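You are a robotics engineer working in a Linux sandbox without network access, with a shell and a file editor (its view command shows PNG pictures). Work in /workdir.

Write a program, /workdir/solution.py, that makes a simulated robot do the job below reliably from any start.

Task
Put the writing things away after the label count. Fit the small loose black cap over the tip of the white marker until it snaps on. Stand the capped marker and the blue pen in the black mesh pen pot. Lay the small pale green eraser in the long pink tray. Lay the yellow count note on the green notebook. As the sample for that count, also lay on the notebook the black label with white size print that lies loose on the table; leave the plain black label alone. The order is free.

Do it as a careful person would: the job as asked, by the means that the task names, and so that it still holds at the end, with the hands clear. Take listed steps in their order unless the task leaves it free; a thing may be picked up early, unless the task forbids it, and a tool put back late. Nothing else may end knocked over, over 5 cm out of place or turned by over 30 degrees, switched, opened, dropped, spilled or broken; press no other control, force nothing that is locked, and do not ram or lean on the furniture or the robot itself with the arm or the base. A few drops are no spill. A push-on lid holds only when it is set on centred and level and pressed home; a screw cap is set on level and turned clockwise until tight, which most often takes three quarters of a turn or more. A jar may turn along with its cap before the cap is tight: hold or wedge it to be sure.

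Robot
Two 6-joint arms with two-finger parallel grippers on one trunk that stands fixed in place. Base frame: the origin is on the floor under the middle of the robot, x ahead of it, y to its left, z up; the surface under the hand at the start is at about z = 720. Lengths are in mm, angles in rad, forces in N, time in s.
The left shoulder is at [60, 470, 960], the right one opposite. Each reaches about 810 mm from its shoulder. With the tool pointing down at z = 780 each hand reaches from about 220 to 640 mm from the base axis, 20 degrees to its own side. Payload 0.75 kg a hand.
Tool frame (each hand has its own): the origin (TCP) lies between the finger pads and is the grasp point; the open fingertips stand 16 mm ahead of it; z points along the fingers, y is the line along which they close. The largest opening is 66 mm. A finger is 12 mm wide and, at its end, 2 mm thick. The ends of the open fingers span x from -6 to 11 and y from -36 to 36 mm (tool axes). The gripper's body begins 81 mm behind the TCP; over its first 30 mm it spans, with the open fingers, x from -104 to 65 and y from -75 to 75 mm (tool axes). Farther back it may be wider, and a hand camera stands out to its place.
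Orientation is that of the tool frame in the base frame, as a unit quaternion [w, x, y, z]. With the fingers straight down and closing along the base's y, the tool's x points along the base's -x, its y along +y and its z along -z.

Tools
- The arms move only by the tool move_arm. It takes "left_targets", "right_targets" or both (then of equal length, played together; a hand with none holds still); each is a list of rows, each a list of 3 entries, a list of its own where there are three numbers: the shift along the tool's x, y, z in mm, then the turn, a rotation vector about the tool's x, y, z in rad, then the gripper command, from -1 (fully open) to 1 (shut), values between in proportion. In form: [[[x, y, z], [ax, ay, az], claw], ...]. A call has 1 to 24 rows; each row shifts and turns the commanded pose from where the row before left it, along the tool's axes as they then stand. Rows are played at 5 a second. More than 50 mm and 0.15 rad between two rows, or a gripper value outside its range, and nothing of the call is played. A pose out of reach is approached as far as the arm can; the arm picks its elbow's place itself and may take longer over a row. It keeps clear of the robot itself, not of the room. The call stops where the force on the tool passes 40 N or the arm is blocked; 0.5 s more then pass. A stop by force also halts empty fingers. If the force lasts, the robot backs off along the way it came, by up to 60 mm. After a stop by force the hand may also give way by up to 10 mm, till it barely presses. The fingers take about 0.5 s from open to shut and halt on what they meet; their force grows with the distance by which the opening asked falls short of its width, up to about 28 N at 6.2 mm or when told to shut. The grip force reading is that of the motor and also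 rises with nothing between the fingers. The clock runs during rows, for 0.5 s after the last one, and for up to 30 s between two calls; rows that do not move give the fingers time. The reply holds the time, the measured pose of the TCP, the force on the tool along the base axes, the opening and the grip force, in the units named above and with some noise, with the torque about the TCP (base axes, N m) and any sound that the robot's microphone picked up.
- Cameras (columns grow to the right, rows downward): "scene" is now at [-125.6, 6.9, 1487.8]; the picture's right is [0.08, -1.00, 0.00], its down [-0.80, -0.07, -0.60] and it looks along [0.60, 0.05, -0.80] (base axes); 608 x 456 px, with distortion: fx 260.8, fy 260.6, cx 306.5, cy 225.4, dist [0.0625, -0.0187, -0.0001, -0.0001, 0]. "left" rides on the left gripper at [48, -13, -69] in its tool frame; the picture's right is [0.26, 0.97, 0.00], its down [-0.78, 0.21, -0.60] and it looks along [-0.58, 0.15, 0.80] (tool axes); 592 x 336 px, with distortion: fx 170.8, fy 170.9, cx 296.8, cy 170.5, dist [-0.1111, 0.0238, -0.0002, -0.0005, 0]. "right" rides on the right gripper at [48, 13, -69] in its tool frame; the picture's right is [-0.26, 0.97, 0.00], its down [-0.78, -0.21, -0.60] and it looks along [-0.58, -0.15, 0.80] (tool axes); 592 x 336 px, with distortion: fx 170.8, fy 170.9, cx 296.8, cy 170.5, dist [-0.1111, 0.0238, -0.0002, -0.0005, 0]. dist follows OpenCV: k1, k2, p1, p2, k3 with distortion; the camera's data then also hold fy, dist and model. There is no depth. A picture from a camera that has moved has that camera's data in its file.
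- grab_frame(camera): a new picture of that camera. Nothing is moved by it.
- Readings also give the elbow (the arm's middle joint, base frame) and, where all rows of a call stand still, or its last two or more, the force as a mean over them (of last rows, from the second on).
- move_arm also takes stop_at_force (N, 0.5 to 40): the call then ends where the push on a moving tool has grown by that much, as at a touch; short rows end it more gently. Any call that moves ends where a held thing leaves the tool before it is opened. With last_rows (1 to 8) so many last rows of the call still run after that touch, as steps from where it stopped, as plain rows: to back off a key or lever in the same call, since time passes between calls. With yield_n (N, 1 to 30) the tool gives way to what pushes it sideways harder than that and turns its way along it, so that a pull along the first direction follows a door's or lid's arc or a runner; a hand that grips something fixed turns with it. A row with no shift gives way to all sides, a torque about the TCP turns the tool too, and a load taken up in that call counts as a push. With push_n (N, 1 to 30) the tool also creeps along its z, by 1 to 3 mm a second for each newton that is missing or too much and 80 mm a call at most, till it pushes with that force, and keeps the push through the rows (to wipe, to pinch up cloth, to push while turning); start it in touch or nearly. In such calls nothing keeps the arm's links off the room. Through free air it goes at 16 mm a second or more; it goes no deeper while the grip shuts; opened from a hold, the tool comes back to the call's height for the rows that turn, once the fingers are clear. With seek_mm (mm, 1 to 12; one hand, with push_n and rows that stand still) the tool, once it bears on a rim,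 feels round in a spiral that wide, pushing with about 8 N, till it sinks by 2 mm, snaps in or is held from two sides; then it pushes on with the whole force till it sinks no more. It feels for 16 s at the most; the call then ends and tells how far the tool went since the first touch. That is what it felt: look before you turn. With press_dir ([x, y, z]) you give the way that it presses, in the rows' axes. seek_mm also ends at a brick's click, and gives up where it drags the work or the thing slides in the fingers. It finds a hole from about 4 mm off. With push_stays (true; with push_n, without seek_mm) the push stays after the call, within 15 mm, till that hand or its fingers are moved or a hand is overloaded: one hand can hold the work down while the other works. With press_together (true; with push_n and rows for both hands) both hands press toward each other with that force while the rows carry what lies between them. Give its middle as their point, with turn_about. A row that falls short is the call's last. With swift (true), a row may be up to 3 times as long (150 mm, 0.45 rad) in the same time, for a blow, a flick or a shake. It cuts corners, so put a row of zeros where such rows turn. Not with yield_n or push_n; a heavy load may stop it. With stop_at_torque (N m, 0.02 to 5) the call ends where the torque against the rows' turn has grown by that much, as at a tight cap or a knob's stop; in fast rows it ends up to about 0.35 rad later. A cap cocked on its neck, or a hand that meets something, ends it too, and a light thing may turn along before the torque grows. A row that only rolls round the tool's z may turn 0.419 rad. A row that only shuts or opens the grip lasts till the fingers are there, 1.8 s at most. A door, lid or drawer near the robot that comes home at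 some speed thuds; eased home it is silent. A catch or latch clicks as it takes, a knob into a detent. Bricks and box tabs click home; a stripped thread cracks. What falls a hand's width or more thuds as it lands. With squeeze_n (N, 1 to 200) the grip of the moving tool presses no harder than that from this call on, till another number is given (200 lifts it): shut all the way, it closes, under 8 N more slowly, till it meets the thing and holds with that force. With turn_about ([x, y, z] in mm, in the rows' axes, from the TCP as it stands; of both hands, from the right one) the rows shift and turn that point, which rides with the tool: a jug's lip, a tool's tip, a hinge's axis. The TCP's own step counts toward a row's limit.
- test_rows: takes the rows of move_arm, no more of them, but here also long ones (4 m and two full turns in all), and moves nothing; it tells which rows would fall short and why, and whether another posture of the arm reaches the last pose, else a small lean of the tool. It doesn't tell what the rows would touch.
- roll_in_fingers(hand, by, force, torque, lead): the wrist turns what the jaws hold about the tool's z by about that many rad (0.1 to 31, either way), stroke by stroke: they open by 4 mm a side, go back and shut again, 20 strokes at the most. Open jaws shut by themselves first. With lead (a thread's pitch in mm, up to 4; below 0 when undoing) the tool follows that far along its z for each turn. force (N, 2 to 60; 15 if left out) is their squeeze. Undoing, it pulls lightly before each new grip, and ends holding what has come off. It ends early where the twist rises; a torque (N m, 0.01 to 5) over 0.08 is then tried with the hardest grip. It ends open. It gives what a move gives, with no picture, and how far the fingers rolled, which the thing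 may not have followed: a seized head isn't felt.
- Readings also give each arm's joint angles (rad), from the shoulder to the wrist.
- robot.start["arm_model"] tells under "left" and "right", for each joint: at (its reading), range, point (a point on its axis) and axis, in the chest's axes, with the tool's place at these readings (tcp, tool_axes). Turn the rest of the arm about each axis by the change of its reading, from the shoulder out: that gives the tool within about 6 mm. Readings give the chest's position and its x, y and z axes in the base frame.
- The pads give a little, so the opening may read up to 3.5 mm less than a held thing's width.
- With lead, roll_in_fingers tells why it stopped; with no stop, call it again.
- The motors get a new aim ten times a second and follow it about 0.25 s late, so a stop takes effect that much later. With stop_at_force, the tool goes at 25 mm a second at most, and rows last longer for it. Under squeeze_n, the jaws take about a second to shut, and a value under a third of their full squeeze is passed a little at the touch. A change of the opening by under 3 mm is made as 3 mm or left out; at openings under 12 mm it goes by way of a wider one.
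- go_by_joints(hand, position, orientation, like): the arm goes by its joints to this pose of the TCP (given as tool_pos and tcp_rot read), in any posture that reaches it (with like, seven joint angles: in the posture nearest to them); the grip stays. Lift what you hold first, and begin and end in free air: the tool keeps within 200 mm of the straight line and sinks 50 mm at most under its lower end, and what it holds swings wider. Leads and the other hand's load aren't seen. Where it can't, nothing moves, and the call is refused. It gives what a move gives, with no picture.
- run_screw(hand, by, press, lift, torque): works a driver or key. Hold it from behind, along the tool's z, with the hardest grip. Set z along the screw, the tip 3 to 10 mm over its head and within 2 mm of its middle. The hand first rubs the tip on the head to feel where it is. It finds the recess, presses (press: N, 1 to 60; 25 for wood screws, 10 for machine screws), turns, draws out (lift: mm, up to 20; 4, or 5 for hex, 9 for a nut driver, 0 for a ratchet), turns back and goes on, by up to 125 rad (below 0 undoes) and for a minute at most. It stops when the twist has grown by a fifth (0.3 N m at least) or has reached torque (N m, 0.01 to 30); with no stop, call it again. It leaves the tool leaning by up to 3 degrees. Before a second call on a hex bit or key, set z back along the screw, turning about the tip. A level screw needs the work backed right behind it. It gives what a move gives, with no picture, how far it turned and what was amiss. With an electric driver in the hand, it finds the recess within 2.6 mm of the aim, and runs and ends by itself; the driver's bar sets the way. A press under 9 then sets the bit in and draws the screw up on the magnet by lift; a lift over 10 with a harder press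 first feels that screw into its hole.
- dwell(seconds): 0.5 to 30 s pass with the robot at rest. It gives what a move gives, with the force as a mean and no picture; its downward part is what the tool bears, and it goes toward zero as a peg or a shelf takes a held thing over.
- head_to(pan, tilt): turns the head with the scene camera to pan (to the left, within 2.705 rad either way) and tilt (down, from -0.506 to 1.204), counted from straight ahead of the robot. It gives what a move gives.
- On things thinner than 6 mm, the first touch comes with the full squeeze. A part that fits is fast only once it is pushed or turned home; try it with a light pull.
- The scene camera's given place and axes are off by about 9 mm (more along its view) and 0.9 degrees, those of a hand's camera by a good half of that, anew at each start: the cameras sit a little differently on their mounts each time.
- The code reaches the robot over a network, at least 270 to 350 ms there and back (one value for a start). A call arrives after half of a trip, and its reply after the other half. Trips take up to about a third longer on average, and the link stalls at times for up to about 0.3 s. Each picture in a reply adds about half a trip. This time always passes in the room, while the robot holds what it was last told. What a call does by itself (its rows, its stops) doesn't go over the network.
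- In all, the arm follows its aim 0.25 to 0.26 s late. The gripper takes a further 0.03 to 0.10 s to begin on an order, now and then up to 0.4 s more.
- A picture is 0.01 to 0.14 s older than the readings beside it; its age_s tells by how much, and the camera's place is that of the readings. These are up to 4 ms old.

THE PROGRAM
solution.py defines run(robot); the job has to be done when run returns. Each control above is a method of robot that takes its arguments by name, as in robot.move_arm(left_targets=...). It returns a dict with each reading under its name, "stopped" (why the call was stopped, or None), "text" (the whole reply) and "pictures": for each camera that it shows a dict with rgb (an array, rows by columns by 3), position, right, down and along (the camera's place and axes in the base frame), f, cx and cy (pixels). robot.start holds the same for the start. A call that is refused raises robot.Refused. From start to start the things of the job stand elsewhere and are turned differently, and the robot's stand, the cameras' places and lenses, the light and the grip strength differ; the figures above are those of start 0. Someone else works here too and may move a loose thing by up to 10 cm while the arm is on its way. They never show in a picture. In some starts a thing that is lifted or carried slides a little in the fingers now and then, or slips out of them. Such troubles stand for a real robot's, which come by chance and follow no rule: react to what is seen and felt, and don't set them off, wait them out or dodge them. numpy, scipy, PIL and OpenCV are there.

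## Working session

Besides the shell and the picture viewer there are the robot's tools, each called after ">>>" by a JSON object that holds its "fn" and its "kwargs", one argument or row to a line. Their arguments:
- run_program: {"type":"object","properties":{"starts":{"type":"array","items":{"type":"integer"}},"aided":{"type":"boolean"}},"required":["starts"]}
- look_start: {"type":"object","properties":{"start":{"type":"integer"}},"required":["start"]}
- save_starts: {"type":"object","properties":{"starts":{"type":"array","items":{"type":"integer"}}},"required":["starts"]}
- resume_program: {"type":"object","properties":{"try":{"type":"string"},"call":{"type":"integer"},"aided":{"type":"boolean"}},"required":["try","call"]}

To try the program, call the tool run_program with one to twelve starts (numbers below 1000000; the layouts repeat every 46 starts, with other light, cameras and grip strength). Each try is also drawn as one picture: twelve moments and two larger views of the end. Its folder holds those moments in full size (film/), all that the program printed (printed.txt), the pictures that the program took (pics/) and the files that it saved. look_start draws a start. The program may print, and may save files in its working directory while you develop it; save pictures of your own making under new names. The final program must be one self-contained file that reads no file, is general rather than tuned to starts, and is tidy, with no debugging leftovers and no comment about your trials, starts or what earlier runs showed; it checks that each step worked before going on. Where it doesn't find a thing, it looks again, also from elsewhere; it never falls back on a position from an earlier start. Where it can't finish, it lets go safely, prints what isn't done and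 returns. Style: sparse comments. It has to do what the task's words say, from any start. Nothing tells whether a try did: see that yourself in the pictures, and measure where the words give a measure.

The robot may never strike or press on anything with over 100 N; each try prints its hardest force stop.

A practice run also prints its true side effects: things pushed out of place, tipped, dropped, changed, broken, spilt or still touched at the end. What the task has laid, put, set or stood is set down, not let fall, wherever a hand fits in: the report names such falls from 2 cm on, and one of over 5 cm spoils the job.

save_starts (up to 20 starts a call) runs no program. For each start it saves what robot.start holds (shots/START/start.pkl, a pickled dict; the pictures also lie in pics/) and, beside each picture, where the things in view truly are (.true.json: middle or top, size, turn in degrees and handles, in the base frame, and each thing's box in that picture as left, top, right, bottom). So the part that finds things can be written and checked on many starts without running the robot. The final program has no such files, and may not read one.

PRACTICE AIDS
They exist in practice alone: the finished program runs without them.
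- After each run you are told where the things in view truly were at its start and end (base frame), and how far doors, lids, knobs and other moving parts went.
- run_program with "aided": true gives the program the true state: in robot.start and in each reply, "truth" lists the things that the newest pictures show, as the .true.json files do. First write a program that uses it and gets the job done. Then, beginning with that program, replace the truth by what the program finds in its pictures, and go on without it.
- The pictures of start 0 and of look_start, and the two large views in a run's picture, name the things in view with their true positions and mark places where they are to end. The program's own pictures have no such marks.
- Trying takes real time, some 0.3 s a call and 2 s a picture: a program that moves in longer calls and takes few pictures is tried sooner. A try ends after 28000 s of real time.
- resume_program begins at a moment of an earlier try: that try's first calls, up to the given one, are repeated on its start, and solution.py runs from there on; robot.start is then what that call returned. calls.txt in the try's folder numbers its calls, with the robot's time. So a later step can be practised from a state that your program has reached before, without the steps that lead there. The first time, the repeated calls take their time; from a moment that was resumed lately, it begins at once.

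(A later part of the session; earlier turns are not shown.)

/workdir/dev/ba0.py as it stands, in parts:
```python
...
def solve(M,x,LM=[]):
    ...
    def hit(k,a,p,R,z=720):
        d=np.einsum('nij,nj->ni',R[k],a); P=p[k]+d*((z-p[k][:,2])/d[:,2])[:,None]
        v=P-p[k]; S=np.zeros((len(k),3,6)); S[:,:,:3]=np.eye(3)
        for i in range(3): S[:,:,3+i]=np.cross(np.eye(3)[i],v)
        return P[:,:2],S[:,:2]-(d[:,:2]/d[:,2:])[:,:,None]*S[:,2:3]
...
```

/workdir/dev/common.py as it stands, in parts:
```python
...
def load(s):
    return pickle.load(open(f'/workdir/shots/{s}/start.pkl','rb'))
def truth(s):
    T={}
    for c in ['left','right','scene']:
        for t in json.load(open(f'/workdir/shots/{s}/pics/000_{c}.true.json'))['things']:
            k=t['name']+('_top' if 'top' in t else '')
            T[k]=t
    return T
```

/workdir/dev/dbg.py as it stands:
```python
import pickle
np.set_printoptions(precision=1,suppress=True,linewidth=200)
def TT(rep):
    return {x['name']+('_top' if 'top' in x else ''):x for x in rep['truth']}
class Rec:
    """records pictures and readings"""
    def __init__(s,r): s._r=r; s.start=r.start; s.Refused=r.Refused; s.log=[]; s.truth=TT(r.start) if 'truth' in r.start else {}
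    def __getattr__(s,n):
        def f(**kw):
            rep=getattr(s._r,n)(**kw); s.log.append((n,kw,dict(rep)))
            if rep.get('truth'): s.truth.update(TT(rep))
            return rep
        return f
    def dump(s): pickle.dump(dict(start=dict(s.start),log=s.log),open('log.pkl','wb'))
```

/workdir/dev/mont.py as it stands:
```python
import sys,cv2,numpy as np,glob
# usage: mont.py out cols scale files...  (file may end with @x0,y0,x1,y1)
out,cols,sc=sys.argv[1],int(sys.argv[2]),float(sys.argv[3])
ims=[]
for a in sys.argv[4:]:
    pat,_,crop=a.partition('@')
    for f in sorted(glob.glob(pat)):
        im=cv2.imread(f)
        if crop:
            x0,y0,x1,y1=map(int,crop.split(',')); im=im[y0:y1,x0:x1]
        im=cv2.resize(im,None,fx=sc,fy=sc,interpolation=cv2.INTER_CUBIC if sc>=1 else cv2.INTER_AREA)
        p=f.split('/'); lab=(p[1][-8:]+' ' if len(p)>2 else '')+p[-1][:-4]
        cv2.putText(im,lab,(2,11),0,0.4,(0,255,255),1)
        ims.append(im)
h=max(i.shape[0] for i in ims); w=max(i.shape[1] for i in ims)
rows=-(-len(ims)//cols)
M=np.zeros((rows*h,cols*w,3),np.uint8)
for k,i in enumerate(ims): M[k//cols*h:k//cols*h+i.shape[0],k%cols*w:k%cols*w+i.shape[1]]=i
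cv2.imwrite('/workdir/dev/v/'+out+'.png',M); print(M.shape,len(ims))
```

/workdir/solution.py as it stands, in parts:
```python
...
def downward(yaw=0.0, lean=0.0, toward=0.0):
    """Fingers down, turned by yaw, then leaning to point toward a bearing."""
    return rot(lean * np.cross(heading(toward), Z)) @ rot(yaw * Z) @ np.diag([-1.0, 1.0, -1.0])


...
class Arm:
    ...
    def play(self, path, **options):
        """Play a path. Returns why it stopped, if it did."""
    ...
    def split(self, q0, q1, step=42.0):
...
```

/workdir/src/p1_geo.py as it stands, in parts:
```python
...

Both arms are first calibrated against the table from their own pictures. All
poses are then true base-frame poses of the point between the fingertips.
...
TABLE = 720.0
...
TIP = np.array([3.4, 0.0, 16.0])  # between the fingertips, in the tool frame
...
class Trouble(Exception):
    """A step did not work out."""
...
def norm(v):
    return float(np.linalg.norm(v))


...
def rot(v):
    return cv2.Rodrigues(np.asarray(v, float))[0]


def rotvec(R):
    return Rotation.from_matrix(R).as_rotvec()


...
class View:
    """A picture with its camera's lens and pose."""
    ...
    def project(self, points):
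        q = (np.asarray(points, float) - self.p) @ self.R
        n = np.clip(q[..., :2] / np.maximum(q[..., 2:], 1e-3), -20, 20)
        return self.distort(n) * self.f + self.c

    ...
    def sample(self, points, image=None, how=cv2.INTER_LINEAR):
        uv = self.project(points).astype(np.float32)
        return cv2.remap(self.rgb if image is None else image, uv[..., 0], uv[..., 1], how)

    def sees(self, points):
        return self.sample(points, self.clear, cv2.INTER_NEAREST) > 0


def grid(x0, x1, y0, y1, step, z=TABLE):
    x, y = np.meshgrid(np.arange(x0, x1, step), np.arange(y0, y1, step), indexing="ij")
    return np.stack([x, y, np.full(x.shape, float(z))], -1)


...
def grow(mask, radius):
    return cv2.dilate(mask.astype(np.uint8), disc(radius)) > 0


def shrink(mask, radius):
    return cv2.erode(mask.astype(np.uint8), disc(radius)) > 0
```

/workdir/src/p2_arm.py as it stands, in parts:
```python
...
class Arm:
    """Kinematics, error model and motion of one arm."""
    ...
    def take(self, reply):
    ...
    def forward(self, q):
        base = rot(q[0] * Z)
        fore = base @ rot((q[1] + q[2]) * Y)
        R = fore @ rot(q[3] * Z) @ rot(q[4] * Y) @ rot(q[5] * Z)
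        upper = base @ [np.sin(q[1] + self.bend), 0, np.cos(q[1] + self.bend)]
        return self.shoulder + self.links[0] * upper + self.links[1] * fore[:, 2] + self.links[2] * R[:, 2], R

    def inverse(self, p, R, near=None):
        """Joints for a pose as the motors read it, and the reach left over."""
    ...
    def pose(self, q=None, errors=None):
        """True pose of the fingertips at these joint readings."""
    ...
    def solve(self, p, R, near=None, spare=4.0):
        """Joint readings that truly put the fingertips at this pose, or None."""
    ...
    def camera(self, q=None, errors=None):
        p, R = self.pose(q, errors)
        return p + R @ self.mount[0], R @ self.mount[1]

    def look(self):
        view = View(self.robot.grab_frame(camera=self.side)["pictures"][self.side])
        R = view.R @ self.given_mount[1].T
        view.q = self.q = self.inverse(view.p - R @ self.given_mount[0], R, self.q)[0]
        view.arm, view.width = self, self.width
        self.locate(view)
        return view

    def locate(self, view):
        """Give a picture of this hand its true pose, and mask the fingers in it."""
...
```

```bash
cd /workdir; cat > src/p3_calib.py <<'E'
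# ---------------------------------------------------------------- calibration

def finger_edges(width):
    """Straight silhouette edges of the fingers, in the fingertip frame."""
    for side in (-1, 1):
        def back(b):
            return np.array([-5.1 - 0.33 * b, side * (width / 2 + 0.09 * b), -b])

        def front(b):
            return np.array([5.1 + 0.21 * b, side * (width / 2 + 0.44 + 0.42 * b), -b])
        yield np.linspace(back(2), back(40), 16), -side
        yield np.linspace([-3.5, side * width / 2, 0], [3.5, side * width / 2, 0], 8), side
        yield np.linspace(front(4), front(24), 12), side


def fit_mount(arm, views):
    """Find where the camera sits relative to the fingertips, from their outline."""
    image = np.mean([v.rgb[..., 0].astype(np.float32) - 0.5 * v.rgb[..., 2] for v in views], 0)
    image = cv2.GaussianBlur(image, (0, 0), 0.7)
    lens = View(arm.robot.start["pictures"][arm.side])
    p0, R0 = arm.given_mount[0] - TIP, arm.given_mount[1]
    edges = list(finger_edges(np.mean([v.width for v in views])))

    def outline(x):
        lens.p, lens.R = p0 + x[:3], rot(x[3:]) @ R0
        points, normals = [], []
        for edge, side in edges:
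            uv = lens.project(edge)
            t = np.gradient(uv, axis=0)
            points.append(uv)
            normals.append(side * np.c_[t[:, 1], -t[:, 0]] / np.linalg.norm(t, axis=1)[:, None])
        return np.vstack(points), np.vstack(normals)

    def brightness(uv):
        return map_coordinates(image, [uv[..., 1], uv[..., 0]], order=1)

    def contrast(x):
        uv, n = outline(np.r_[x, 0, 0, 0])
        return np.sum(brightness(uv + 3 * n) - brightness(uv - 3 * n))

    x = np.r_[max(itertools.product(np.arange(-12, 13, 2), np.arange(-12, 13, 2), np.arange(-21, 22, 3)),
                  key=contrast), 0.0, 0.0, 0.0]
    for reach in (5, 3, 2):
        uv, n = outline(x)
        probe = uv[:, None] + np.arange(-reach, reach + 0.1, 0.1)[None, :, None] * n[:, None]
        rise = brightness(probe + 0.6 * n[:, None]) - brightness(probe - 0.6 * n[:, None])
        seen = probe[np.arange(len(uv)), rise.argmax(1)]

        def misfit(x):
            uv, n = outline(x)
            return np.r_[((uv - seen) * n).sum(1), x[3:] / 0.012]
        x = least_squares(misfit, x, loss="cauchy", f_scale=reach / 4).x
    arm.mount = p0 + x[:3], rot(x[3:]) @ R0


def woody(rgb):
    r, g, b = np.moveaxis(rgb.astype(np.float32), -1, 0)
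    return (r > 1.17 * g + 3) & (g > 1.06 * b) & (r > 35)


def table_texture(view, points, step):
    """Band-passed top view of the table, and where it can be trusted."""
    rgb = view.sample(points)
    smooth = cv2.GaussianBlur(rgb, (0, 0), 1).astype(np.float32)
    wood = woody(smooth)
    ok = view.sees(points) & (view.p[2] - TABLE > 0.42 * np.linalg.norm(points - view.p, axis=-1))
    if step < 2.5:
        wood |= smooth[..., 1] > 2 * smooth[..., 2] + 40
        raised = (smooth[..., 2] > smooth[..., 0] + 15) | (smooth.min(-1) > 1.3 * np.median(smooth[wood & ok][:, 0]))
        raised = grow(shrink(raised, 2 / step), 14 / step)
        ok &= shrink(grow(wood & ok, 9 / step), 12 / step) & ~raised
    weight = ok.astype(np.float32)
    log = np.log(rgb.astype(np.float32) + 15) * weight[..., None]

    def blurred(sigma):
        return cv2.GaussianBlur(log, (0, 0), sigma) / (cv2.GaussianBlur(weight, (0, 0), sigma)[..., None] + 1e-4)
    if step < 2:
        return (blurred(0.9) - blurred(4))[..., :2].mean(-1) * weight, ok, wood
    return (blurred(0.9) - blurred(8)) * weight[..., None], ok, wood


def match_views(views, step, half, reach, least):
    """Pairs of rays that see the same patch of the table."""
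    points = grid(130, 680, -540, 420, step)
    maps = [table_texture(v, points, step) for v in views]
    size = (2 * half + 1,) * 2
    usable = [(cv2.blur(ok.astype(np.float32), size) > 0.97) & (cv2.blur(wood.astype(np.float32), size) > 0.4)
              & (step > 2 or hasattr(v, "arm")) for v, (_, ok, wood) in zip(views, maps)]
    rng, pairs, m = np.random.default_rng(0), [], half + reach
    for a, b in itertools.product(range(m, points.shape[0] - m, half), range(m, points.shape[1] - m, half)):
        seen = list(rng.permutation([k for k, u in enumerate(usable) if u[a, b]]))
        for i, j in zip(seen, seen[1:] + seen[:1]):
            patch = maps[i][0][a - half:a + half + 1, b - half:b + half + 1]
            if i == j or (step > 2.5 and patch.std() < 0.08):
                continue
            s = cv2.matchTemplate(maps[j][0][a - m:a + m + 1, b - m:b + m + 1], patch, cv2.TM_CCOEFF_NORMED)
            _, top, _, (v, u) = cv2.minMaxLoc(s)
            if top < least or not (0 < u < 2 * reach and 0 < v < 2 * reach):
                continue
            s = s[u - 1:u + 2, v - 1:v + 2].astype(float)
            mixed = (s[2, 0] + s[0, 2] - s[2, 2] - s[0, 0]) / 4
            curve = np.array([[2 * top - s[2, 1] - s[0, 1], mixed], [mixed, 2 * top - s[1, 2] - s[1, 0]]])
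            sharp, axes = np.linalg.eigh(curve)
            if sharp[0] > 1e-4:
                fine = np.clip(np.linalg.solve(curve, [(s[2, 1] - s[0, 1]) / 2, (s[1, 2] - s[1, 0]) / 2]), -1, 1)
                there = points[a, b] + step * np.r_[fine + [u - reach, v - reach], 0]
                weight = (axes * np.sqrt(sharp / (1.02 - top))) @ axes.T / step * (1 if step > 2 else 3)
                pairs.append((i, j, (points[a, b] - views[i].p) @ views[i].R,
                              (there - views[j].p) @ views[j].R, weight))
    return [np.array(column) for column in zip(*pairs)]


def table_hits(p, R, rays):
    """Where camera rays meet the table, and how that changes with the camera's pose."""
    d = np.einsum("nij,nj->ni", R, rays)
    v = d * ((TABLE - p[:, 2]) / d[:, 2])[:, None]
    change = np.concatenate([np.tile(np.eye(3), (len(v), 1, 1)),
                             np.stack([np.cross(axis, v) for axis in np.eye(3)], -1)], -1)
    return (p + v)[:, :2], change[:, :2] - (d[:, :2] / d[:, 2:])[:, :, None] * change[:, 2:]


def calibrate(arms, views):
    """Fit both arms' errors and the head camera's pose so that all pictures of the table agree."""
    n, k = len(views), len(Arm.SPREAD)
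    fixed = [(v.p, v.R) for v in views]
    own = [[0.35] * 3 + [0.0012] * 3 if hasattr(v, "arm") else [9.0] * 3 + [0.015] * 3 for v in views]
    spread = np.r_[Arm.SPREAD, Arm.SPREAD, np.ravel(own)]
    x = np.r_[arms[0].errors, arms[1].errors, np.zeros(6 * n)]

    def place():
        chain = np.zeros((6 * n, len(x)))
        chain[:, 2 * k:] = np.eye(6 * n)
        for i, view in enumerate(views):
            p, R = fixed[i]
            if hasattr(view, "arm"):
                first = k * arms.index(view.arm)
                p, R = view.arm.camera(view.q, x[first:first + k])
                for j in range(k):
                    p1, R1 = view.arm.camera(view.q, x[first:first + k] + 1e-4 * np.eye(k)[j])
                    chain[6 * i:6 * i + 6, first + j] = np.r_[p1 - p, cv2.Rodrigues(R1 @ R.T)[0].ravel()] / 1e-4
            shift = x[2 * k + 6 * i:2 * k + 6 * i + 6]
            view.p, view.R = p + shift[:3], rot(shift[3:]) @ R
        return chain

    place()
    for stage in ((3, 10, 16, 0.6), (3, 10, 7, 0.6), (2.1, 10, 5, 0.6), (1.3, 13, 5, 0.5), (1.1, 14, 3, 0.5)):
        pairs = match_views(views, *stage)
        if not pairs or len(pairs[0]) < 40:
            raise Trouble("too little of the table was seen")
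        i, j, ray_i, ray_j, weight = pairs
        for _ in range(12):
            chain = place()
            p, R = np.array([v.p for v in views]), np.array([v.R for v in views])
            (hit_i, d_i), (hit_j, d_j) = table_hits(p[i], R[i], ray_i), table_hits(p[j], R[j], ray_j)
            r = np.einsum("nab,nb->na", weight, hit_i - hit_j)
            size = np.linalg.norm(r, axis=1)
            scale = max(1.0, 1.5 * np.median(size))
            w = 1 / np.sqrt(scale ** 2 + size ** 2)
            J = np.zeros((len(i), 2, n, 6))
            J[np.arange(len(i)), :, i], J[np.arange(len(i)), :, j] = weight @ d_i, -weight @ d_j
            for m in (i, j):  # lowering the cameras must not pass for a better fit
                J[np.arange(len(i)), :, m, 2] -= r / (p[i, 2] + p[j, 2] - 2 * TABLE)[:, None]
            J = (J * w[:, None, None, None]).reshape(-1, 6 * n)
            x = x - np.linalg.solve(chain.T @ (J.T @ J) @ chain + np.diag(spread ** -2.0),
                                    chain.T @ (J.T @ (r * w[:, None]).ravel()) + x / spread ** 2)
        place()
    arms[0].errors, arms[1].errors = x[:k], x[k:2 * k]
    return float(np.median(size)), len(size)


E
cat > dev/off.py <<'E'
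import sys,pickle,time,importlib; sys.path.insert(0,'/workdir/dev')
import glob
src=''.join(open(f).read() for f in sorted(glob.glob('/workdir/src/p*.py')))
exec(compile(src,'src','exec'))
np.set_printoptions(precision=1,suppress=True,linewidth=200)
class Replay:
    def __init__(s,run):
        D=pickle.load(open(f'/workdir/runs/{run}/log.pkl','rb')); s.start=D['start']; s.log=D['log']; s.truth={}
        for rep in [s.start]+[l[2] for l in s.log]:
            for t in rep.get('truth') or []: s.truth.setdefault(t['name']+('_top' if 'top' in t else ''),t)
    def grab_frame(s,camera): return s.cur
    def views(s,arms):
        out=[]
        for n,kw,rep in s.log:
            if n=='grab_frame':
                s.cur=rep; c=kw['camera']
                out.append(View(rep['pictures'][c]) if c=='scene' else arms[c].look())
            elif 'left_tool_pos' in rep:
                for a in arms.values(): a.take(rep)
        return out
def lm_err(v,T):
    out=[]
    for n,z in(('lone size label',720.7),('tape tag',721),('stray blank label',720.7)):
        if n not in T: continue
        p=np.mean(T[n]['own_corners'],0) if 'own_corners' in T[n] else np.array(T[n]['centre'])
        if (v.p[2]-720)/norm(p-v.p)<0.55: continue
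        G=grid(p[0]-25,p[0]+25,p[1]-25,p[1]+25,.5,z)
        if not v.sees(G).all(): continue
        o=v.sample(G).astype(float); d=np.linalg.norm(o-np.median(o.reshape(-1,3),0),axis=-1); b=(d>0.5*np.percentile(d,97)).astype(np.uint8)
        n_,lab,st,ce=cv2.connectedComponentsWithStats(b); i=1+np.argmax(st[1:,4])
        mo=cv2.moments(cv2.convexHull(np.argwhere(lab==i).astype(np.int32)))
        if 200<mo['m00']/4<600: out.append((n[:4],np.array([mo['m10'],mo['m01']])/mo['m00']*.5-25))
    return out
E
cat > dev/cal1.py <<'E'
from off import *
for run in sys.argv[1:]:
    r=Replay(run); A={s:Arm(r,s) for s in('left','right')}; V=r.views(A); t=time.time()
    use=[V[0]]+V[1:8]+V[11:18]
    for s,a in A.items(): fit_mount(a,[v for v in use[1:] if v.arm is a])
    for v in V[1:]: v.arm.locate(v)
    t1=time.time(); q=calibrate(list(A.values()),use)
    print(run,q,'time',round(t1-t,1),round(time.time()-t1,1))
    for s,a in A.items():
        print('  ',s,'mount',a.mount[0]-a.given_mount[0]+TIP,np.degrees(rotvec(a.mount[1]@a.given_mount[1].T)),'off',np.degrees(a.errors[:6]),'tool',a.errors[12:15])
        E={}
        for v in V[1:]:
            if v.arm is a:
                a.locate(v)
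                for n,e in lm_err(v,r.truth): E.setdefault(n,[]).append(e)
        print('      ',*[f'{n} {np.median(e,0)} sd{np.std(e,0)} n{len(e)}' for n,e in E.items()])
    pickle.dump({s:(a.errors,a.mount) for s,a in A.items()}|{'scene':(V[0].p,V[0].R)},open(f'/workdir/dev/{run}.cal','wb'))
E
cd dev; python3 cal1.py 005_start{0,1,4,9,11,16}
```

```text
005_start0 (0.895780684129932, 2381) time 2.2 12.5
   left mount [  3.6  -5.2 -10.3] [ 0.1 -0.2 -0.5] off [ 0.9  0.3 -0.1 -2.8 -0.4 -1.2] tool [ 0.7 -0.3 -0.7]
       tape [ 1.8 -0.1] sd[0.  0.1] n2 stra [ 1.4 -0.7] sd[0. 0.] n1 lone [ 2.  -0.6] sd[0.1 0.9] n2
   right mount [ 3.5 -2.6  0.8] [ 0.5 -0.2  0.2] off [ 0.4 -0.   0.1 -0.8 -1.2  1. ] tool [ 0.1  0.6 -0.5]
       lone [ 1.6 -0.4] sd[7.3 4. ] n5 stra [ 1.4 -1. ] sd[0.2 0.2] n2 tape [ 2.1 -0.7] sd[0. 0.] n1
005_start1 (0.9413506969659655, 2526) time 2.2 12.0
   left mount [ 3.9 -2.7 -1.3] [ 0.2  0.  -0.3] off [ 0.8  0.7 -0.8 -4.3 -2.5 -3. ] tool [ 1.1  0.4 -0.8]
       lone [ 4.9 -3.6] sd[0.5 0.5] n7 tape [-6.5 -5. ] sd[11.9  2.7] n4 stra [ 4.3 -6. ] sd[0.8 0.3] n5
   right mount [ 7.  -1.4 -7.5] [-0.2 -0.   0.6] off [-0.9 -0.4  1.   2.2 -1.7 -0.5] tool [ 0.4  0.4 -1.2]
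       lone [ 4.7 -4.6] sd[1.  0.6] n6 stra [ 5.1 -6.3] sd[0.7 0.3] n4 tape [-6.4 -6.4] sd[11.3  0.9] n2
005_start4 (0.9390767763333561, 2202) time 2.1 11.1
   left mount [-1.8 -5.9  5.1] [-0.3 -0.   0.3] off [-0.7  0.8 -0.3 -0.1 -2.9  2.2] tool [ 0.8  1.  -1.8]
       lone [ 1.3 -4.2] sd[0.9 0.6] n6 tape [ 1.2 -6.2] sd[1.  0.5] n6 stra [ 1.4 -7.1] sd[1.2 0.9] n5
   right mount [-4.5 -1.5  4.9] [-0.3 -0.   0.6] off [-0.6 -0.8 -0.1 -0.2  1.3  2.1] tool [ 0.2  0.6 -0.3]
       lone [ 1.4 -4.6] sd[0.2 0.2] n6 stra [ 1.7 -7.9] sd[0.5 0.6] n4 tape [ 0.9 -6.3] sd[0.6 0.1] n2
005_start9 (0.8476629205526767, 2256) time 2.1 11.4
   left mount [-2.7  1.  -3.9] [-0.3 -0.2 -0.4] off [-0.1  0.2 -0.3  0.2  1.3 -0.8] tool [ 0.6  1.  -0.7]
       tape [-4.2  0.2] sd[0.3 0.2] n5 stra [-4.7  0.3] sd[0.4 0.2] n3 lone [-4.3  0.5] sd[0.4 0.3] n5
   right mount [-5.4  1.7 11.1] [ 0.4 -0.7 -0.2] off [ 0.3 -0.6  0.1 -0.8  1.3  1.9] tool [ 0.5  0.2 -0.7]
       lone [-4.5 -0.4] sd[0.2 0.1] n5 tape [-4.6 -0.4] sd[0.4 0.5] n4 stra [-4.7 -0.7] sd[0.5 0.5] n4
005_start11 (0.87762772398426, 2439) time 2.2 12.9
   left mount [ 3.4 -3.3  3.6] [ 0.1  0.1 -0.2] off [ 0.1  0.2 -0.3 -1.4 -0.2  5.2] tool [ 0.5 -0.7 -0.4]
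       lone [-3.4 -2.1] sd[0.2 1.1] n3 tape [-3.5 -3.1] sd[0.  1.1] n3 stra [-3.3 -3.9] sd[0. 0.] n1
   right mount [ 4.3  2.4 -2.4] [-0.2 -1.6  0.7] off [-0.2 -0.1  0.3  0.2  1.   3.3] tool [ 0.4  0.8 -1.2]
       lone [-3.3 -2.2] sd[0.4 0.5] n4 stra [-2.8 -4.1] sd[0.1 0.1] n2 tape [-3.2 -2.5] sd[0.4 0.7] n2
005_start16 (0.9427878902585405, 1898) time 2.1 11.7
   left mount [-7.2 -4.3  5.7] [-0.5 -0.2  0.1] off [-0.2  0.3 -0.  -1.   0.6  0.3] tool [ 1.2  1.  -1. ]
       tape [-8.3 -4.3] sd[0.2 0.6] n4 stra [-7.9 -5. ] sd[0.5 0.1] n2 lone [-8.2 -3. ] sd[0.2 0.8] n3
   right mount [-7.  -1.2 12.4] [ 0.8 -0.1  0.5] off [ 0.4 -0.3 -0.  -2.   3.4 -1.2] tool [-0.   0.5 -0.2]
       lone [-8.6 -2.8] sd[2.3 8.2] n6 tape [-8.7 -4.3] sd[0. 0.] n1 stra [-9.1 -5.1] sd[0.4 0.6] n3
```

```bash
cd /workdir
cat > dev/mk.py <<'E'
import sys,glob,pickle,base64,os
# mk.py [test file] [calibration runs...]
s=''.join(open(f).read() for f in sorted(glob.glob('/workdir/src/p*.py')))
if len(sys.argv)>1:
    s+=open('/workdir/dev/dbg.py').read()
    C=[]
    for r in sys.argv[2:]:
        C.append((pickle.load(open(f'/workdir/runs/{r}/log.pkl','rb'))['start']['left_tool_pos'],pickle.load(open(f'/workdir/dev/{r}.cal','rb'))))
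    s+=f"import base64\nCALS=pickle.loads(base64.b64decode({base64.b64encode(pickle.dumps(C))!r}))\n"
    s+=open(sys.argv[1]).read()
open('/workdir/solution.py','w').write(s.rstrip()+'\n')
E
cat >> dev/dbg.py <<'E'
def loadcal(robot,A):
    c=min(CALS,key=lambda c:norm(np.array(c[0])-robot.start['left_tool_pos']))[1]
    for s,a in A.items(): a.errors,a.mount=c[s]
    return c
E
cat > dev/t.py <<'E'
def run(robot):
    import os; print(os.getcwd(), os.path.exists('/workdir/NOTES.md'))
    robot=Rec(robot); A={s:Arm(robot,s) for s in('left','right')}; loadcal(robot,A)
    L,R=A['left'],A['right']
    L.play(L.split(L.aim,L.solve(np.array([240,470,960.]),downward())))
    def st(a,tag=''): print(tag,'t',a.reply['time'],'aim-q',(a.aim-a.q)*1000,'p',a.pose()[0],'F',a.force,'w',a.width,a.grip,a.reply['stopped'])
    D=downward(np.radians(21-90+180)); p=np.array([461.8,-150.5,780])
    q=R.solve(p+[0,0,100],D); R.play(R.split(R.aim,q)); q=R.solve(p,D); R.opening=20; R.play(R.split(R.aim,q)); st(R)
    for k in range(3): R.play([q]*5); st(R,'wait')
    for d in ([1,0,0],[-1,0,0],[0,0,1],[0,0,-1]):
        for k in range(6):
            p=p+1.5*np.array(d); q=R.solve(p,D); R.play([q,q]); st(R,str(p))
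    for k in range(5):
        R.play([R.aim+(q-R.q)]*2); st(R,'fix')
    R.look()
    robot.dump()
E
python3 dev/mk.py dev/t.py 005_start0
```

```text
(no output)
```

>>> {"fn": "run_program", "kwargs": {
  "starts": [0]
}}

```text
start 0: the program ran to its end; ended at 54 s after 36 calls; force stops 0; side effects: none; picture: runs/006_start0/film.png
truly, at the start (base frame, mm): marker pen middle [464.0, -51.0, 727.0], turned -90.0 degrees; pen pot top [447.0, -298.0, 724.0], turned 97.0 degrees; pen middle [323.0, 41.0, 725.0], turned -172.0 degrees; eraser middle [372.0, -435.0, 723.0], turned 3.0 degrees; pen tray top [531.0, -348.0, 724.0], turned 89.0 degrees; count note middle [500.0, -40.0, 720.0], its own corners [[471.0, -27.0, 721.0], [486.0, -68.0, 720.0], [529.0, -53.0, 721.0], [515.0, -12.0, 721.0]], 100% lying open; notebook middle [412.0, 297.0, 726.0], turned 27.0 degrees; lone size label middle [460.0, -150.0, 721.0], its own corners [[446.0, -148.0, 721.0], [451.0, -161.0, 721.0], [474.0, -152.0, 721.0], [469.0, -139.0, 721.0]], 100% lying open; pen pot middle [447.0, -298.0, 769.0], turned 97.0 degrees; marker cap middle [339.0, -180.0, 736.0], turned -90.0 degrees; long pink tray middle [531.0, -348.0, 725.0], turned 89.0 degrees; xxxl size label middle [592.0, 82.0, 728.0], its own corners [[598.0, 94.0, 730.0], [586.0, 93.0, 725.0], [585.0, 70.0, 726.0], [598.0, 70.0, 733.0]], 100% lying open; tape tag middle [583.0, -140.0, 721.0], turned -72.0 degrees; square number 8 tub middle [650.0, 106.0, 756.0], turned -90.0 degrees; filled mailing bag middle [620.0, -513.0, 765.0]
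truly, at the end (base frame, mm): marker pen middle [464.0, -51.0, 727.0], turned -90.0 degrees; pen pot top [447.0, -298.0, 724.0], turned 97.0 degrees; pen middle [323.0, 41.0, 725.0], turned -172.0 degrees; eraser middle [372.0, -435.0, 723.0], turned 3.0 degrees; pen tray top [531.0, -348.0, 724.0], turned 89.0 degrees; count note middle [500.0, -40.0, 720.0], its own corners [[471.0, -27.0, 721.0], [486.0, -68.0, 720.0], [529.0, -53.0, 721.0], [515.0, -12.0, 721.0]], 100% lying open; notebook middle [412.0, 297.0, 726.0], turned 27.0 degrees; lone size label middle [460.0, -150.0, 721.0], its own corners [[446.0, -148.0, 721.0], [451.0, -161.0, 721.0], [474.0, -152.0, 721.0], [469.0, -139.0, 721.0]], 100% lying open; marker cap middle [339.0, -180.0, 736.0], turned -90.0 degrees; tape tag middle [583.0, -140.0, 721.0], turned -72.0 degrees; pen pot middle [447.0, -298.0, 769.0], turned 97.0 degrees; stray blank label middle [652.0, -108.0, 721.0], its own corners [[640.0, -115.0, 721.0], [652.0, -122.0, 721.0], [664.0, -100.0, 721.0], [651.0, -94.0, 721.0]], 100% lying open; long pink tray middle [531.0, -348.0, 725.0], turned 89.0 degrees; number 7 tub middle [728.0, -184.0, 742.0], turned -101.0 degrees; blank label middle [718.0, -57.0, 723.0], its own corners [[705.0, -51.0, 723.0], [707.0, -65.0, 724.0], [731.0, -63.0, 723.0], [729.0, -49.0, 723.0]], 100% lying open; blank label middle [720.0, -63.0, 722.0], its own corners [[731.0, -71.0, 722.0], [732.0, -57.0, 722.0], [709.0, -54.0, 722.0], [707.0, -68.0, 722.0]], 100% lying open
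8 -151.2  777.4] F [9.  7.2 1.4] w 19.9 0.1 None
[ 463.3 -150.5  780. ] t 29.2 aim-q [  2.3 -17.   13.8   2.5 -10.7   0.2] p [ 463.9 -152.1  774.9] F [10.5  8.2 -0.7] w 19.9 0.1 None
[ 461.8 -150.5  780. ] t 30.4 aim-q [  3.1 -20.9  13.7   3.7 -10.5   0.5] p [ 462.3 -153.   772.9] F [12.5  8.2 -1.5] w 19.9 0.1 None
[ 461.8 -150.5  781.5] t 31.8 aim-q [  2.9 -22.9  12.    3.7  -6.8   0.3] p [ 462.1 -153.   772.9] F [ 9.5  6.9 -3.2] w 19.9 0.0 None
[ 461.8 -150.5  783. ] t 33.0 aim-q [  2.7 -24.3   9.4   3.7  -2.8   0.1] p [ 461.8 -153.1  773. ] F [ 2.4  0.4 -4.3] w 19.9 0.1 None
[ 461.8 -150.5  784.5] t 34.3 aim-q [  2.8 -26.7   9.5   2.3  -3.    0.9] p [ 461.4 -153.3  773.3] F [ 3.6  2.8 -4.4] w 19.9 0.0 None
[ 461.8 -150.5  786. ] t 35.6 aim-q [  1.7 -28.8   8.6   5.   -1.3  -1.5] p [ 461.1 -153.4  773.5] F [ 6.   4.  -5.7] w 19.9 0.0 None
[ 461.8 -150.5  787.5] t 36.9 aim-q [  1.7 -30.4   6.9   5.    2.   -1.5] p [ 461.  -153.5  773.7] F [ 8.4  5.6 -6.5] w 19.9 0.0 None
[ 461.8 -150.5  789. ] t 38.1 aim-q [  1.5 -32.7   6.9   4.9  -2.   -1.7] p [ 459.9 -154.2  774.1] F [ 4.8  4.3 -7. ] w 19.9 0.1 None
[ 461.8 -150.5  787.5] t 39.5 aim-q [  1.3 -30.    9.2   4.9  -7.   -1.9] p [ 460.  -154.   774.6] F [ 2.4  1.2 -4.2] w 19.9 0.2 None
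[ 461.8 -150.5  786. ] t 40.8 aim-q [  1.7 -25.5   7.3   4.2  -7.7  -1.2] p [ 460.  -154.   774.9] F [ 1.8  1.  -2.8] w 19.9 0.0 None
[ 461.8 -150.5  784.5] t 42.2 aim-q [  1.  -23.1   9.3   5.   -7.6  -2.2] p [ 460.8 -153.2  775.1] F [ 8.4  5.5 -3. ] w 19.9 0.0 None
[ 461.8 -150.5  783. ] t 43.5 aim-q [  1.4 -19.3   8.2   4.3  -8.5  -1.5] p [ 460.9 -153.2  775.3] F [ 2.7  2.4 -1.8] w 19.9 0.0 None
[ 461.8 -150.5  781.5] t 44.8 aim-q [  1.1 -18.   11.5   5.1  -8.6  -2.2] p [ 461.9 -152.3  775.3] F [ 9.8  8.5 -1.9] w 19.9 0.0 None
[ 461.8 -150.5  780. ] t 46.1 aim-q [  2.  -14.6  10.5   2.4  -9.8   0. ] p [ 461.9 -152.3  775.3] F [ 4.9  3.1 -0.3] w 19.9 0.0 None
fix t 47.4 aim-q [  1.8 -29.3  14.5   6.8 -12.3  -0.3] p [ 460.9 -152.2  773.5] F [15.1 10.4 -3.4] w 19.9 0.1 None
fix t 48.7 aim-q [  1.7 -38.8  11.8   7.   -8.2  -1.3] p [ 460.4 -151.6  774.4] F [16.3 12.1 -6.2] w 19.9 0.1 None
fix t 50.1 aim-q [  1.3 -41.6   7.4   3.8  -5.8  -2.6] p [ 460.1 -150.9  777.4] F [ 6.   4.5 -7.7] w 19.9 0.2 None
fix t 51.4 aim-q [  1.  -41.4   7.1  -0.1  -8.6  -2.1] p [ 460.7 -150.2  780. ] F [ 9.6  8.2 -6.8] w 19.9 0.1 None
fix t 52.8 aim-q [  0.5 -39.5   6.4  -2.5 -10.3  -2.4] p [ 461.1 -150.1  780.8] F [-1.   0.4 -8.2] w 19.9 0.0 None
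```

```bash
cd /workdir; cat runs/006_start0/printed.txt | cut -c1-150 | head -22
```

```text
/workdir/runs/006_start0 True
 t 8.8 aim-q [ 0.7  8.1 10.3  5.7 -8.2 -5.7] p [ 465.2 -149.6  787. ] F [2.7 2.  5.3] w 19.9 0.1 None
wait t 10.7 aim-q [ 0.8  4.6 10.1  4.2 -7.  -3.7] p [ 464.8 -149.7  785. ] F [0.6 0.9 6. ] w 19.9 0.2 None
wait t 12.6 aim-q [ 0.7  6.1  5.2  4.2 -3.7 -3.8] p [ 464.2 -150.1  784.5] F [0.5 0.3 4.6] w 19.9 0.0 None
wait t 14.6 aim-q [-0.6  5.6  4.3  7.  -3.5 -6.3] p [ 463.8 -150.2  784.1] F [-0.6 -0.1  4.1] w 19.9 0.0 None
[ 463.3 -150.5  780. ] t 15.9 aim-q [-1.5  6.9 -2.5  4.8  1.3 -6.3] p [ 463.9 -150.2  782.9] F [-11.5  -8.1   3.6] w 19.9 0.0 None
[ 464.8 -150.5  780. ] t 17.2 aim-q [-2.8  5.7 -1.5  5.5 -0.3 -6.3] p [ 464.9 -149.9  782.5] F [-16.2 -11.9   1.9] w 19.9 0.0 None
[ 466.3 -150.5  780. ] t 18.4 aim-q [-3.8  6.1 -2.3  5.6  0.1 -7.3] p [ 466.  -149.6  782.5] F [-16.1 -12.3   2.7] w 19.9 0.0 None
[ 467.8 -150.5  780. ] t 19.8 aim-q [-2.1  6.7 -2.4  5.6 -0.5 -5.7] p [ 468.  -150.3  782.8] F [-15.7 -11.8   2. ] w 19.9 0.1 None
[ 469.3 -150.5  780. ] t 21.1 aim-q [-3.5  7.7 -3.7  5.7 -0.2 -7.1] p [ 468.9 -149.9  783. ] F [-16.5 -11.9   2.8] w 19.9 0.0 None
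[ 470.8 -150.5  780. ] t 22.3 aim-q [-3.7  3.2  2.4  5.7 -1.8 -7.4] p [ 471.1 -149.2  782.3] F [-11.2  -7.6   1.9] w 19.9 0.0 None
[ 469.3 -150.5  780. ] t 23.6 aim-q [-1.6 -1.  10.2  5.7 -5.4 -5.3] p [ 471.2 -149.3  782.2] F [-0.7  0.   2.2] w 19.9 0.1 None
[ 467.8 -150.5  780. ] t 25.1 aim-q [ 1.  -5.5 15.7  4.3 -8.9 -2.1] p [ 470.6 -149.9  781.3] F [6.6 4.7 3.8] w 19.9 0.1 None
[ 466.3 -150.5  780. ] t 26.4 aim-q [ 2.5 -7.9 10.9  3.5 -6.2 -0.1] p [ 468.4 -151.4  778.8] F [6.6 3.  1.9] w 19.9 0.1 None
[ 464.8 -150.5  780. ] t 27.8 aim-q [  2.5 -13.6  16.7   2.7 -10.6   0.3] p [ 466.8 -151.2  777.4] F [9.  7.2 1.4] w 19.9 0.1 None
[ 463.3 -150.5  780. ] t 29.2 aim-q [  2.3 -17.   13.8   2.5 -10.7   0.2] p [ 463.9 -152.1  774.9] F [10.5  8.2 -0.7] w 19.9 0.1 None
[ 461.8 -150.5  780. ] t 30.4 aim-q [  3.1 -20.9  13.7   3.7 -10.5   0.5] p [ 462.3 -153.   772.9] F [12.5  8.2 -1.5] w 19.9 0.1 None
[ 461.8 -150.5  781.5] t 31.8 aim-q [  2.9 -22.9  12.    3.7  -6.8   0.3] p [ 462.1 -153.   772.9] F [ 9.5  6.9 -3.2] w 19.9 0.0 None
[ 461.8 -150.5  783. ] t 33.0 aim-q [  2.7 -24.3   9.4   3.7  -2.8   0.1] p [ 461.8 -153.1  773. ] F [ 2.4  0.4 -4.3] w 19.9 0.1 None
[ 461.8 -150.5  784.5] t 34.3 aim-q [  2.8 -26.7   9.5   2.3  -3.    0.9] p [ 461.4 -153.3  773.3] F [ 3.6  2.8 -4.4] w 19.9 0.0 None
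[ 461.8 -150.5  786. ] t 35.6 aim-q [  1.7 -28.8   8.6   5.   -1.3  -1.5] p [ 461.1 -153.4  773.5] F [ 6.   4.  -5.7] w 19.9 0.0 None
[ 461.8 -150.5  787.5] t 36.9 aim-q [  1.7 -30.4   6.9   5.    2.   -1.5] p [ 461.  -153.5  773.7] F [ 8.4  5.6 -6.5] w 19.9 0.0 None
```

```bash
cd /workdir/dev; cat > fr.py <<'E'
from off import *
np.set_printoptions(precision=2,suppress=True,linewidth=200)
def jac(a,q):
    p,R=a.forward(q); J=np.zeros((6,6))
    for j in range(6):
        p1,R1=a.forward(q+1e-5*np.eye(6)[j]); J[:,j]=np.r_[(p1-p)/1000,rotvec(R1@R.T)]/1e-5
    return J
for run in sys.argv[1:]:
  r=Replay(run)
  for side in('left','right'):
    a=Arm(r,side); p,R=a.forward(a.q); aim=a.q.copy(); D=[]
    for n,kw,rep in r.log:
        if n!='move_arm' or side+'_targets' not in kw: continue
        for s,t,g in kw[side+'_targets']:
            p=p+R@s; R=R@rot(t); aim=a.inverse(p,R,aim)[0]
        q0=a.q.copy(); a.take(rep)
        tau=jac(a,a.q).T@np.r_[a.force,rep[side+'_wrist_torque']]
        D.append((aim-a.q,tau,a.q-q0,a.q))
    if len(D)<5: continue
    E,T,M,Q=map(np.array,zip(*D)); o=[]
    for j in range(6):
        b=np.polyfit(T[:,j],E[:,j]*1000,1); o.append(f"{b[0]:6.1f} {b[1]:5.1f} sd{np.std(np.polyval(b,T[:,j])-E[:,j]*1000):.1f} [{np.median(E[M[:,j]<-.002,j])*1000:5.1f},{np.median(E[M[:,j]>.002,j])*1000:4.1f}]")
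    print(run[-7:],side[0],' |'.join(o))
    if run==sys.argv[2] : print(np.c_[E[:,1:3]*1000,T[:,1:3],M[:,1:3],Q[:,1:3]])
E
python3 fr.py 006_start0 005_start{0,1,4,9,11,16} 2>/dev/null
```

```text
_start0 r   -3.9   0.6 sd1.4 [ -2.1, 1.8] |  -3.6 -13.7 sd15.6 [-41.4, 6.7] |  -1.6   6.7 sd2.2 [ -1.9,11.8] |  -3.9   4.0 sd1.8 [  6.8, 4.8] |   1.3  -4.9 sd3.1 [ -8.4,-0.5] | -56.0  -4.3 sd2.0 [ -5.5,-3.9]
_start0 l    2.4  -3.6 sd4.3 [ -3.9, 1.4] |   0.0  -0.5 sd15.8 [-18.1,13.5] |  -1.3  -1.8 sd5.2 [ -8.9, 4.9] |  -5.5   3.8 sd7.7 [  2.7, 2.9] |  -0.2  -1.5 sd5.6 [ -5.3, 2.5] |17437.6 -4152.5 sd2882.7 [-6275.7,-6280.7]
[[ -6.77   4.88  -0.31  -3.8   -1.05   1.33  -0.55   2.36]
 [ 19.89 -14.05   0.97   4.82   0.6   -0.25   0.05   2.11]
 [ 12.16  -3.88   1.99   5.85   0.38  -0.56   0.43   1.56]
 [-20.     7.87   0.77  -4.38  -0.06   0.24   0.37   1.79]
 [ 12.82  -7.09   2.5    6.64   0.22  -0.5    0.59   1.29]
 [-20.73   4.85   1.44  -4.05  -0.21   0.59   0.38   1.88]
 [-16.27 -13.56   3.02   1.79  -0.01  -0.25   0.36   1.62]
 [ 14.23  -8.86   1.38   5.46   0.1   -0.14   0.47   1.48]
 [ 11.87  -5.29   2.03   6.48   0.22  -0.28   0.69   1.2 ]
 [ 16.34 -12.04   0.69   4.15   0.05  -0.06   0.74   1.14]
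 [-22.33   8.59   2.16  -3.14  -0.24   0.67   0.5    1.81]
 [ -6.39  -3.68  -0.54  -4.06  -1.05   0.56  -0.55   2.37]]
_start0 r   -0.4   1.8 sd3.4 [ -0.9, 3.3] |  -5.4  -1.3 sd17.2 [-27.1, 9.8] |  -1.9  -1.4 sd3.1 [ -9.6, 4.3] | -31.5   6.7 sd6.6 [  0.7, 7.3] |  -0.1   0.4 sd5.9 [ -4.1, 5.8] |-9910.9 4137.2 sd2890.4 [6275.9,6282.7]
[[-17.24   8.23  -0.29  -4.17  -0.49   0.49  -0.54   2.36]
 [ 13.95 -11.52   0.77   4.41   0.6   -0.25   0.06   2.11]
 [  9.68  -8.11   0.68   4.72   0.37  -0.55   0.43   1.56]
 [-33.55  11.68   0.87  -4.53  -0.05   0.23   0.38   1.79]
 [  8.33  -9.47   1.51   5.67   0.21  -0.5    0.59   1.29]
 [-27.42   3.93   2.02  -3.25  -0.21   0.58   0.38   1.88]
 [-26.73  -9.62   3.04   1.2   -0.01  -0.26   0.37   1.62]
 [  9.96  -9.61   1.41   5.39   0.1   -0.14   0.47   1.48]
 [ 12.85 -16.23   1.67   5.88   0.22  -0.27   0.69   1.21]
 [  4.3   -2.14  -0.61   2.15   0.06  -0.08   0.75   1.13]
 [-30.92   4.26   2.48  -3.16  -0.24   0.68   0.51   1.82]
 [ -9.35   1.4   -0.32  -3.5   -1.06   0.55  -0.55   2.36]]
_start1 l    4.0  -4.8 sd8.7 [ -3.1, 2.0] |  -7.4   9.7 sd16.7 [-19.2,17.8] |  -1.5  -1.3 sd4.3 [ -9.7, 5.4] | -22.6  -1.0 sd9.5 [ -5.7, 1.5] |   0.5  -1.9 sd4.6 [ -5.2, 2.2] |-7107.7 -4235.6 sd2935.2 [-6269.4,-6279.2]
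_start1 r    4.1   2.3 sd3.3 [ -1.9, 1.3] |  -5.3   0.9 sd16.7 [-25.4,11.4] |  -1.9  -1.1 sd4.5 [-10.8, 5.7] | -35.7  14.4 sd13.7 [  7.9,17.5] |  -0.4   1.8 sd5.2 [ -3.2, 5.4] |-7587.4 4181.2 sd2919.9 [6274.3,6257.8]
_start4 l    1.1  -1.5 sd2.6 [ -2.0, 1.1] |   1.0  -6.1 sd18.6 [-26.4,13.2] |  -1.6   0.6 sd4.9 [-10.4, 9.5] |  -5.8   0.2 sd10.2 [ -2.5, 1.3] |   0.1  -1.7 sd6.7 [ -6.6, 5.2] |-6742.9 -4247.3 sd2925.0 [-6261.8,-6274.8]
_start4 r   -0.7   1.5 sd4.9 [ -1.4, 2.6] |   2.2 -12.2 sd17.1 [-25.2, 8.6] |  -1.4   1.1 sd6.3 [ -8.5, 7.7] | -17.0   3.0 sd9.5 [  2.0, 7.0] |  -0.3   2.0 sd7.4 [ -2.4,10.7] |-4687.3 4108.8 sd2944.1 [6276.5,6269.5]
_start9 l    0.3  -2.7 sd4.6 [ -3.7, 1.0] |  -0.2  -4.5 sd17.4 [-23.9,10.7] |  -1.6   0.3 sd6.9 [-11.0, 7.7] | -14.2  -2.6 sd8.7 [ -3.3,-0.3] |  -0.1  -1.6 sd4.5 [ -4.6, 3.3] |-7709.9 -4088.4 sd2917.1 [-6275.0,-6275.3]
_start9 r    1.2   3.6 sd4.1 [  1.6, 3.3] |  -2.2  -0.2 sd16.9 [-20.4,14.0] |  -1.8  -1.7 sd4.8 [-11.6, 7.8] | -22.2  -0.9 sd8.1 [ -4.6, 0.7] |   0.3   1.1 sd8.8 [ -5.0,11.0] |-2409.7 4181.4 sd2959.4 [6280.0,6283.3]
start11 l    4.5  -7.2 sd6.7 [ -4.8,-1.0] |   6.3 -10.3 sd15.2 [-16.8,16.2] |  -1.8   1.1 sd4.6 [ -9.3, 7.5] |   3.8   8.0 sd10.5 [  4.4, 5.6] |   0.3  -1.2 sd9.1 [ -8.4, 9.3] |10457.0 -4285.6 sd2918.0 [-6281.3,-6284.2]
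start11 r   -0.4   2.3 sd4.2 [ -0.1, 1.9] |  -0.6  -6.1 sd17.0 [-27.0, 7.5] |  -1.4   0.9 sd3.8 [ -7.2, 6.0] | -21.4  11.6 sd9.8 [  6.8,14.7] |  -0.4  -1.2 sd4.3 [ -5.8, 2.5] |6379.4 4250.4 sd2948.3 [6274.6,6268.7]
start16 l    9.8  -7.9 sd6.4 [ -4.8,-1.9] |  -2.7   3.4 sd18.0 [-19.3,17.1] |  -1.0  -6.5 sd5.7 [-10.2,-3.1] | -16.9   6.2 sd5.7 [  6.0, 6.2] |  -0.8   1.7 sd9.6 [ -3.9,10.2] |-8553.7 -4102.9 sd2896.9 [-6289.7,-6282.9]
start16 r    0.3   1.1 sd4.1 [  1.7, 2.8] |  -1.0  -8.3 sd16.8 [-26.6, 4.9] |  -0.9   1.2 sd6.7 [ -3.8, 6.0] | -23.3   6.4 sd8.3 [ -0.7, 8.2] |  -0.7  -3.7 sd6.3 [ -6.9,-1.1] |2014.5 4166.8 sd2963.1 [6279.9,6274.5]
```

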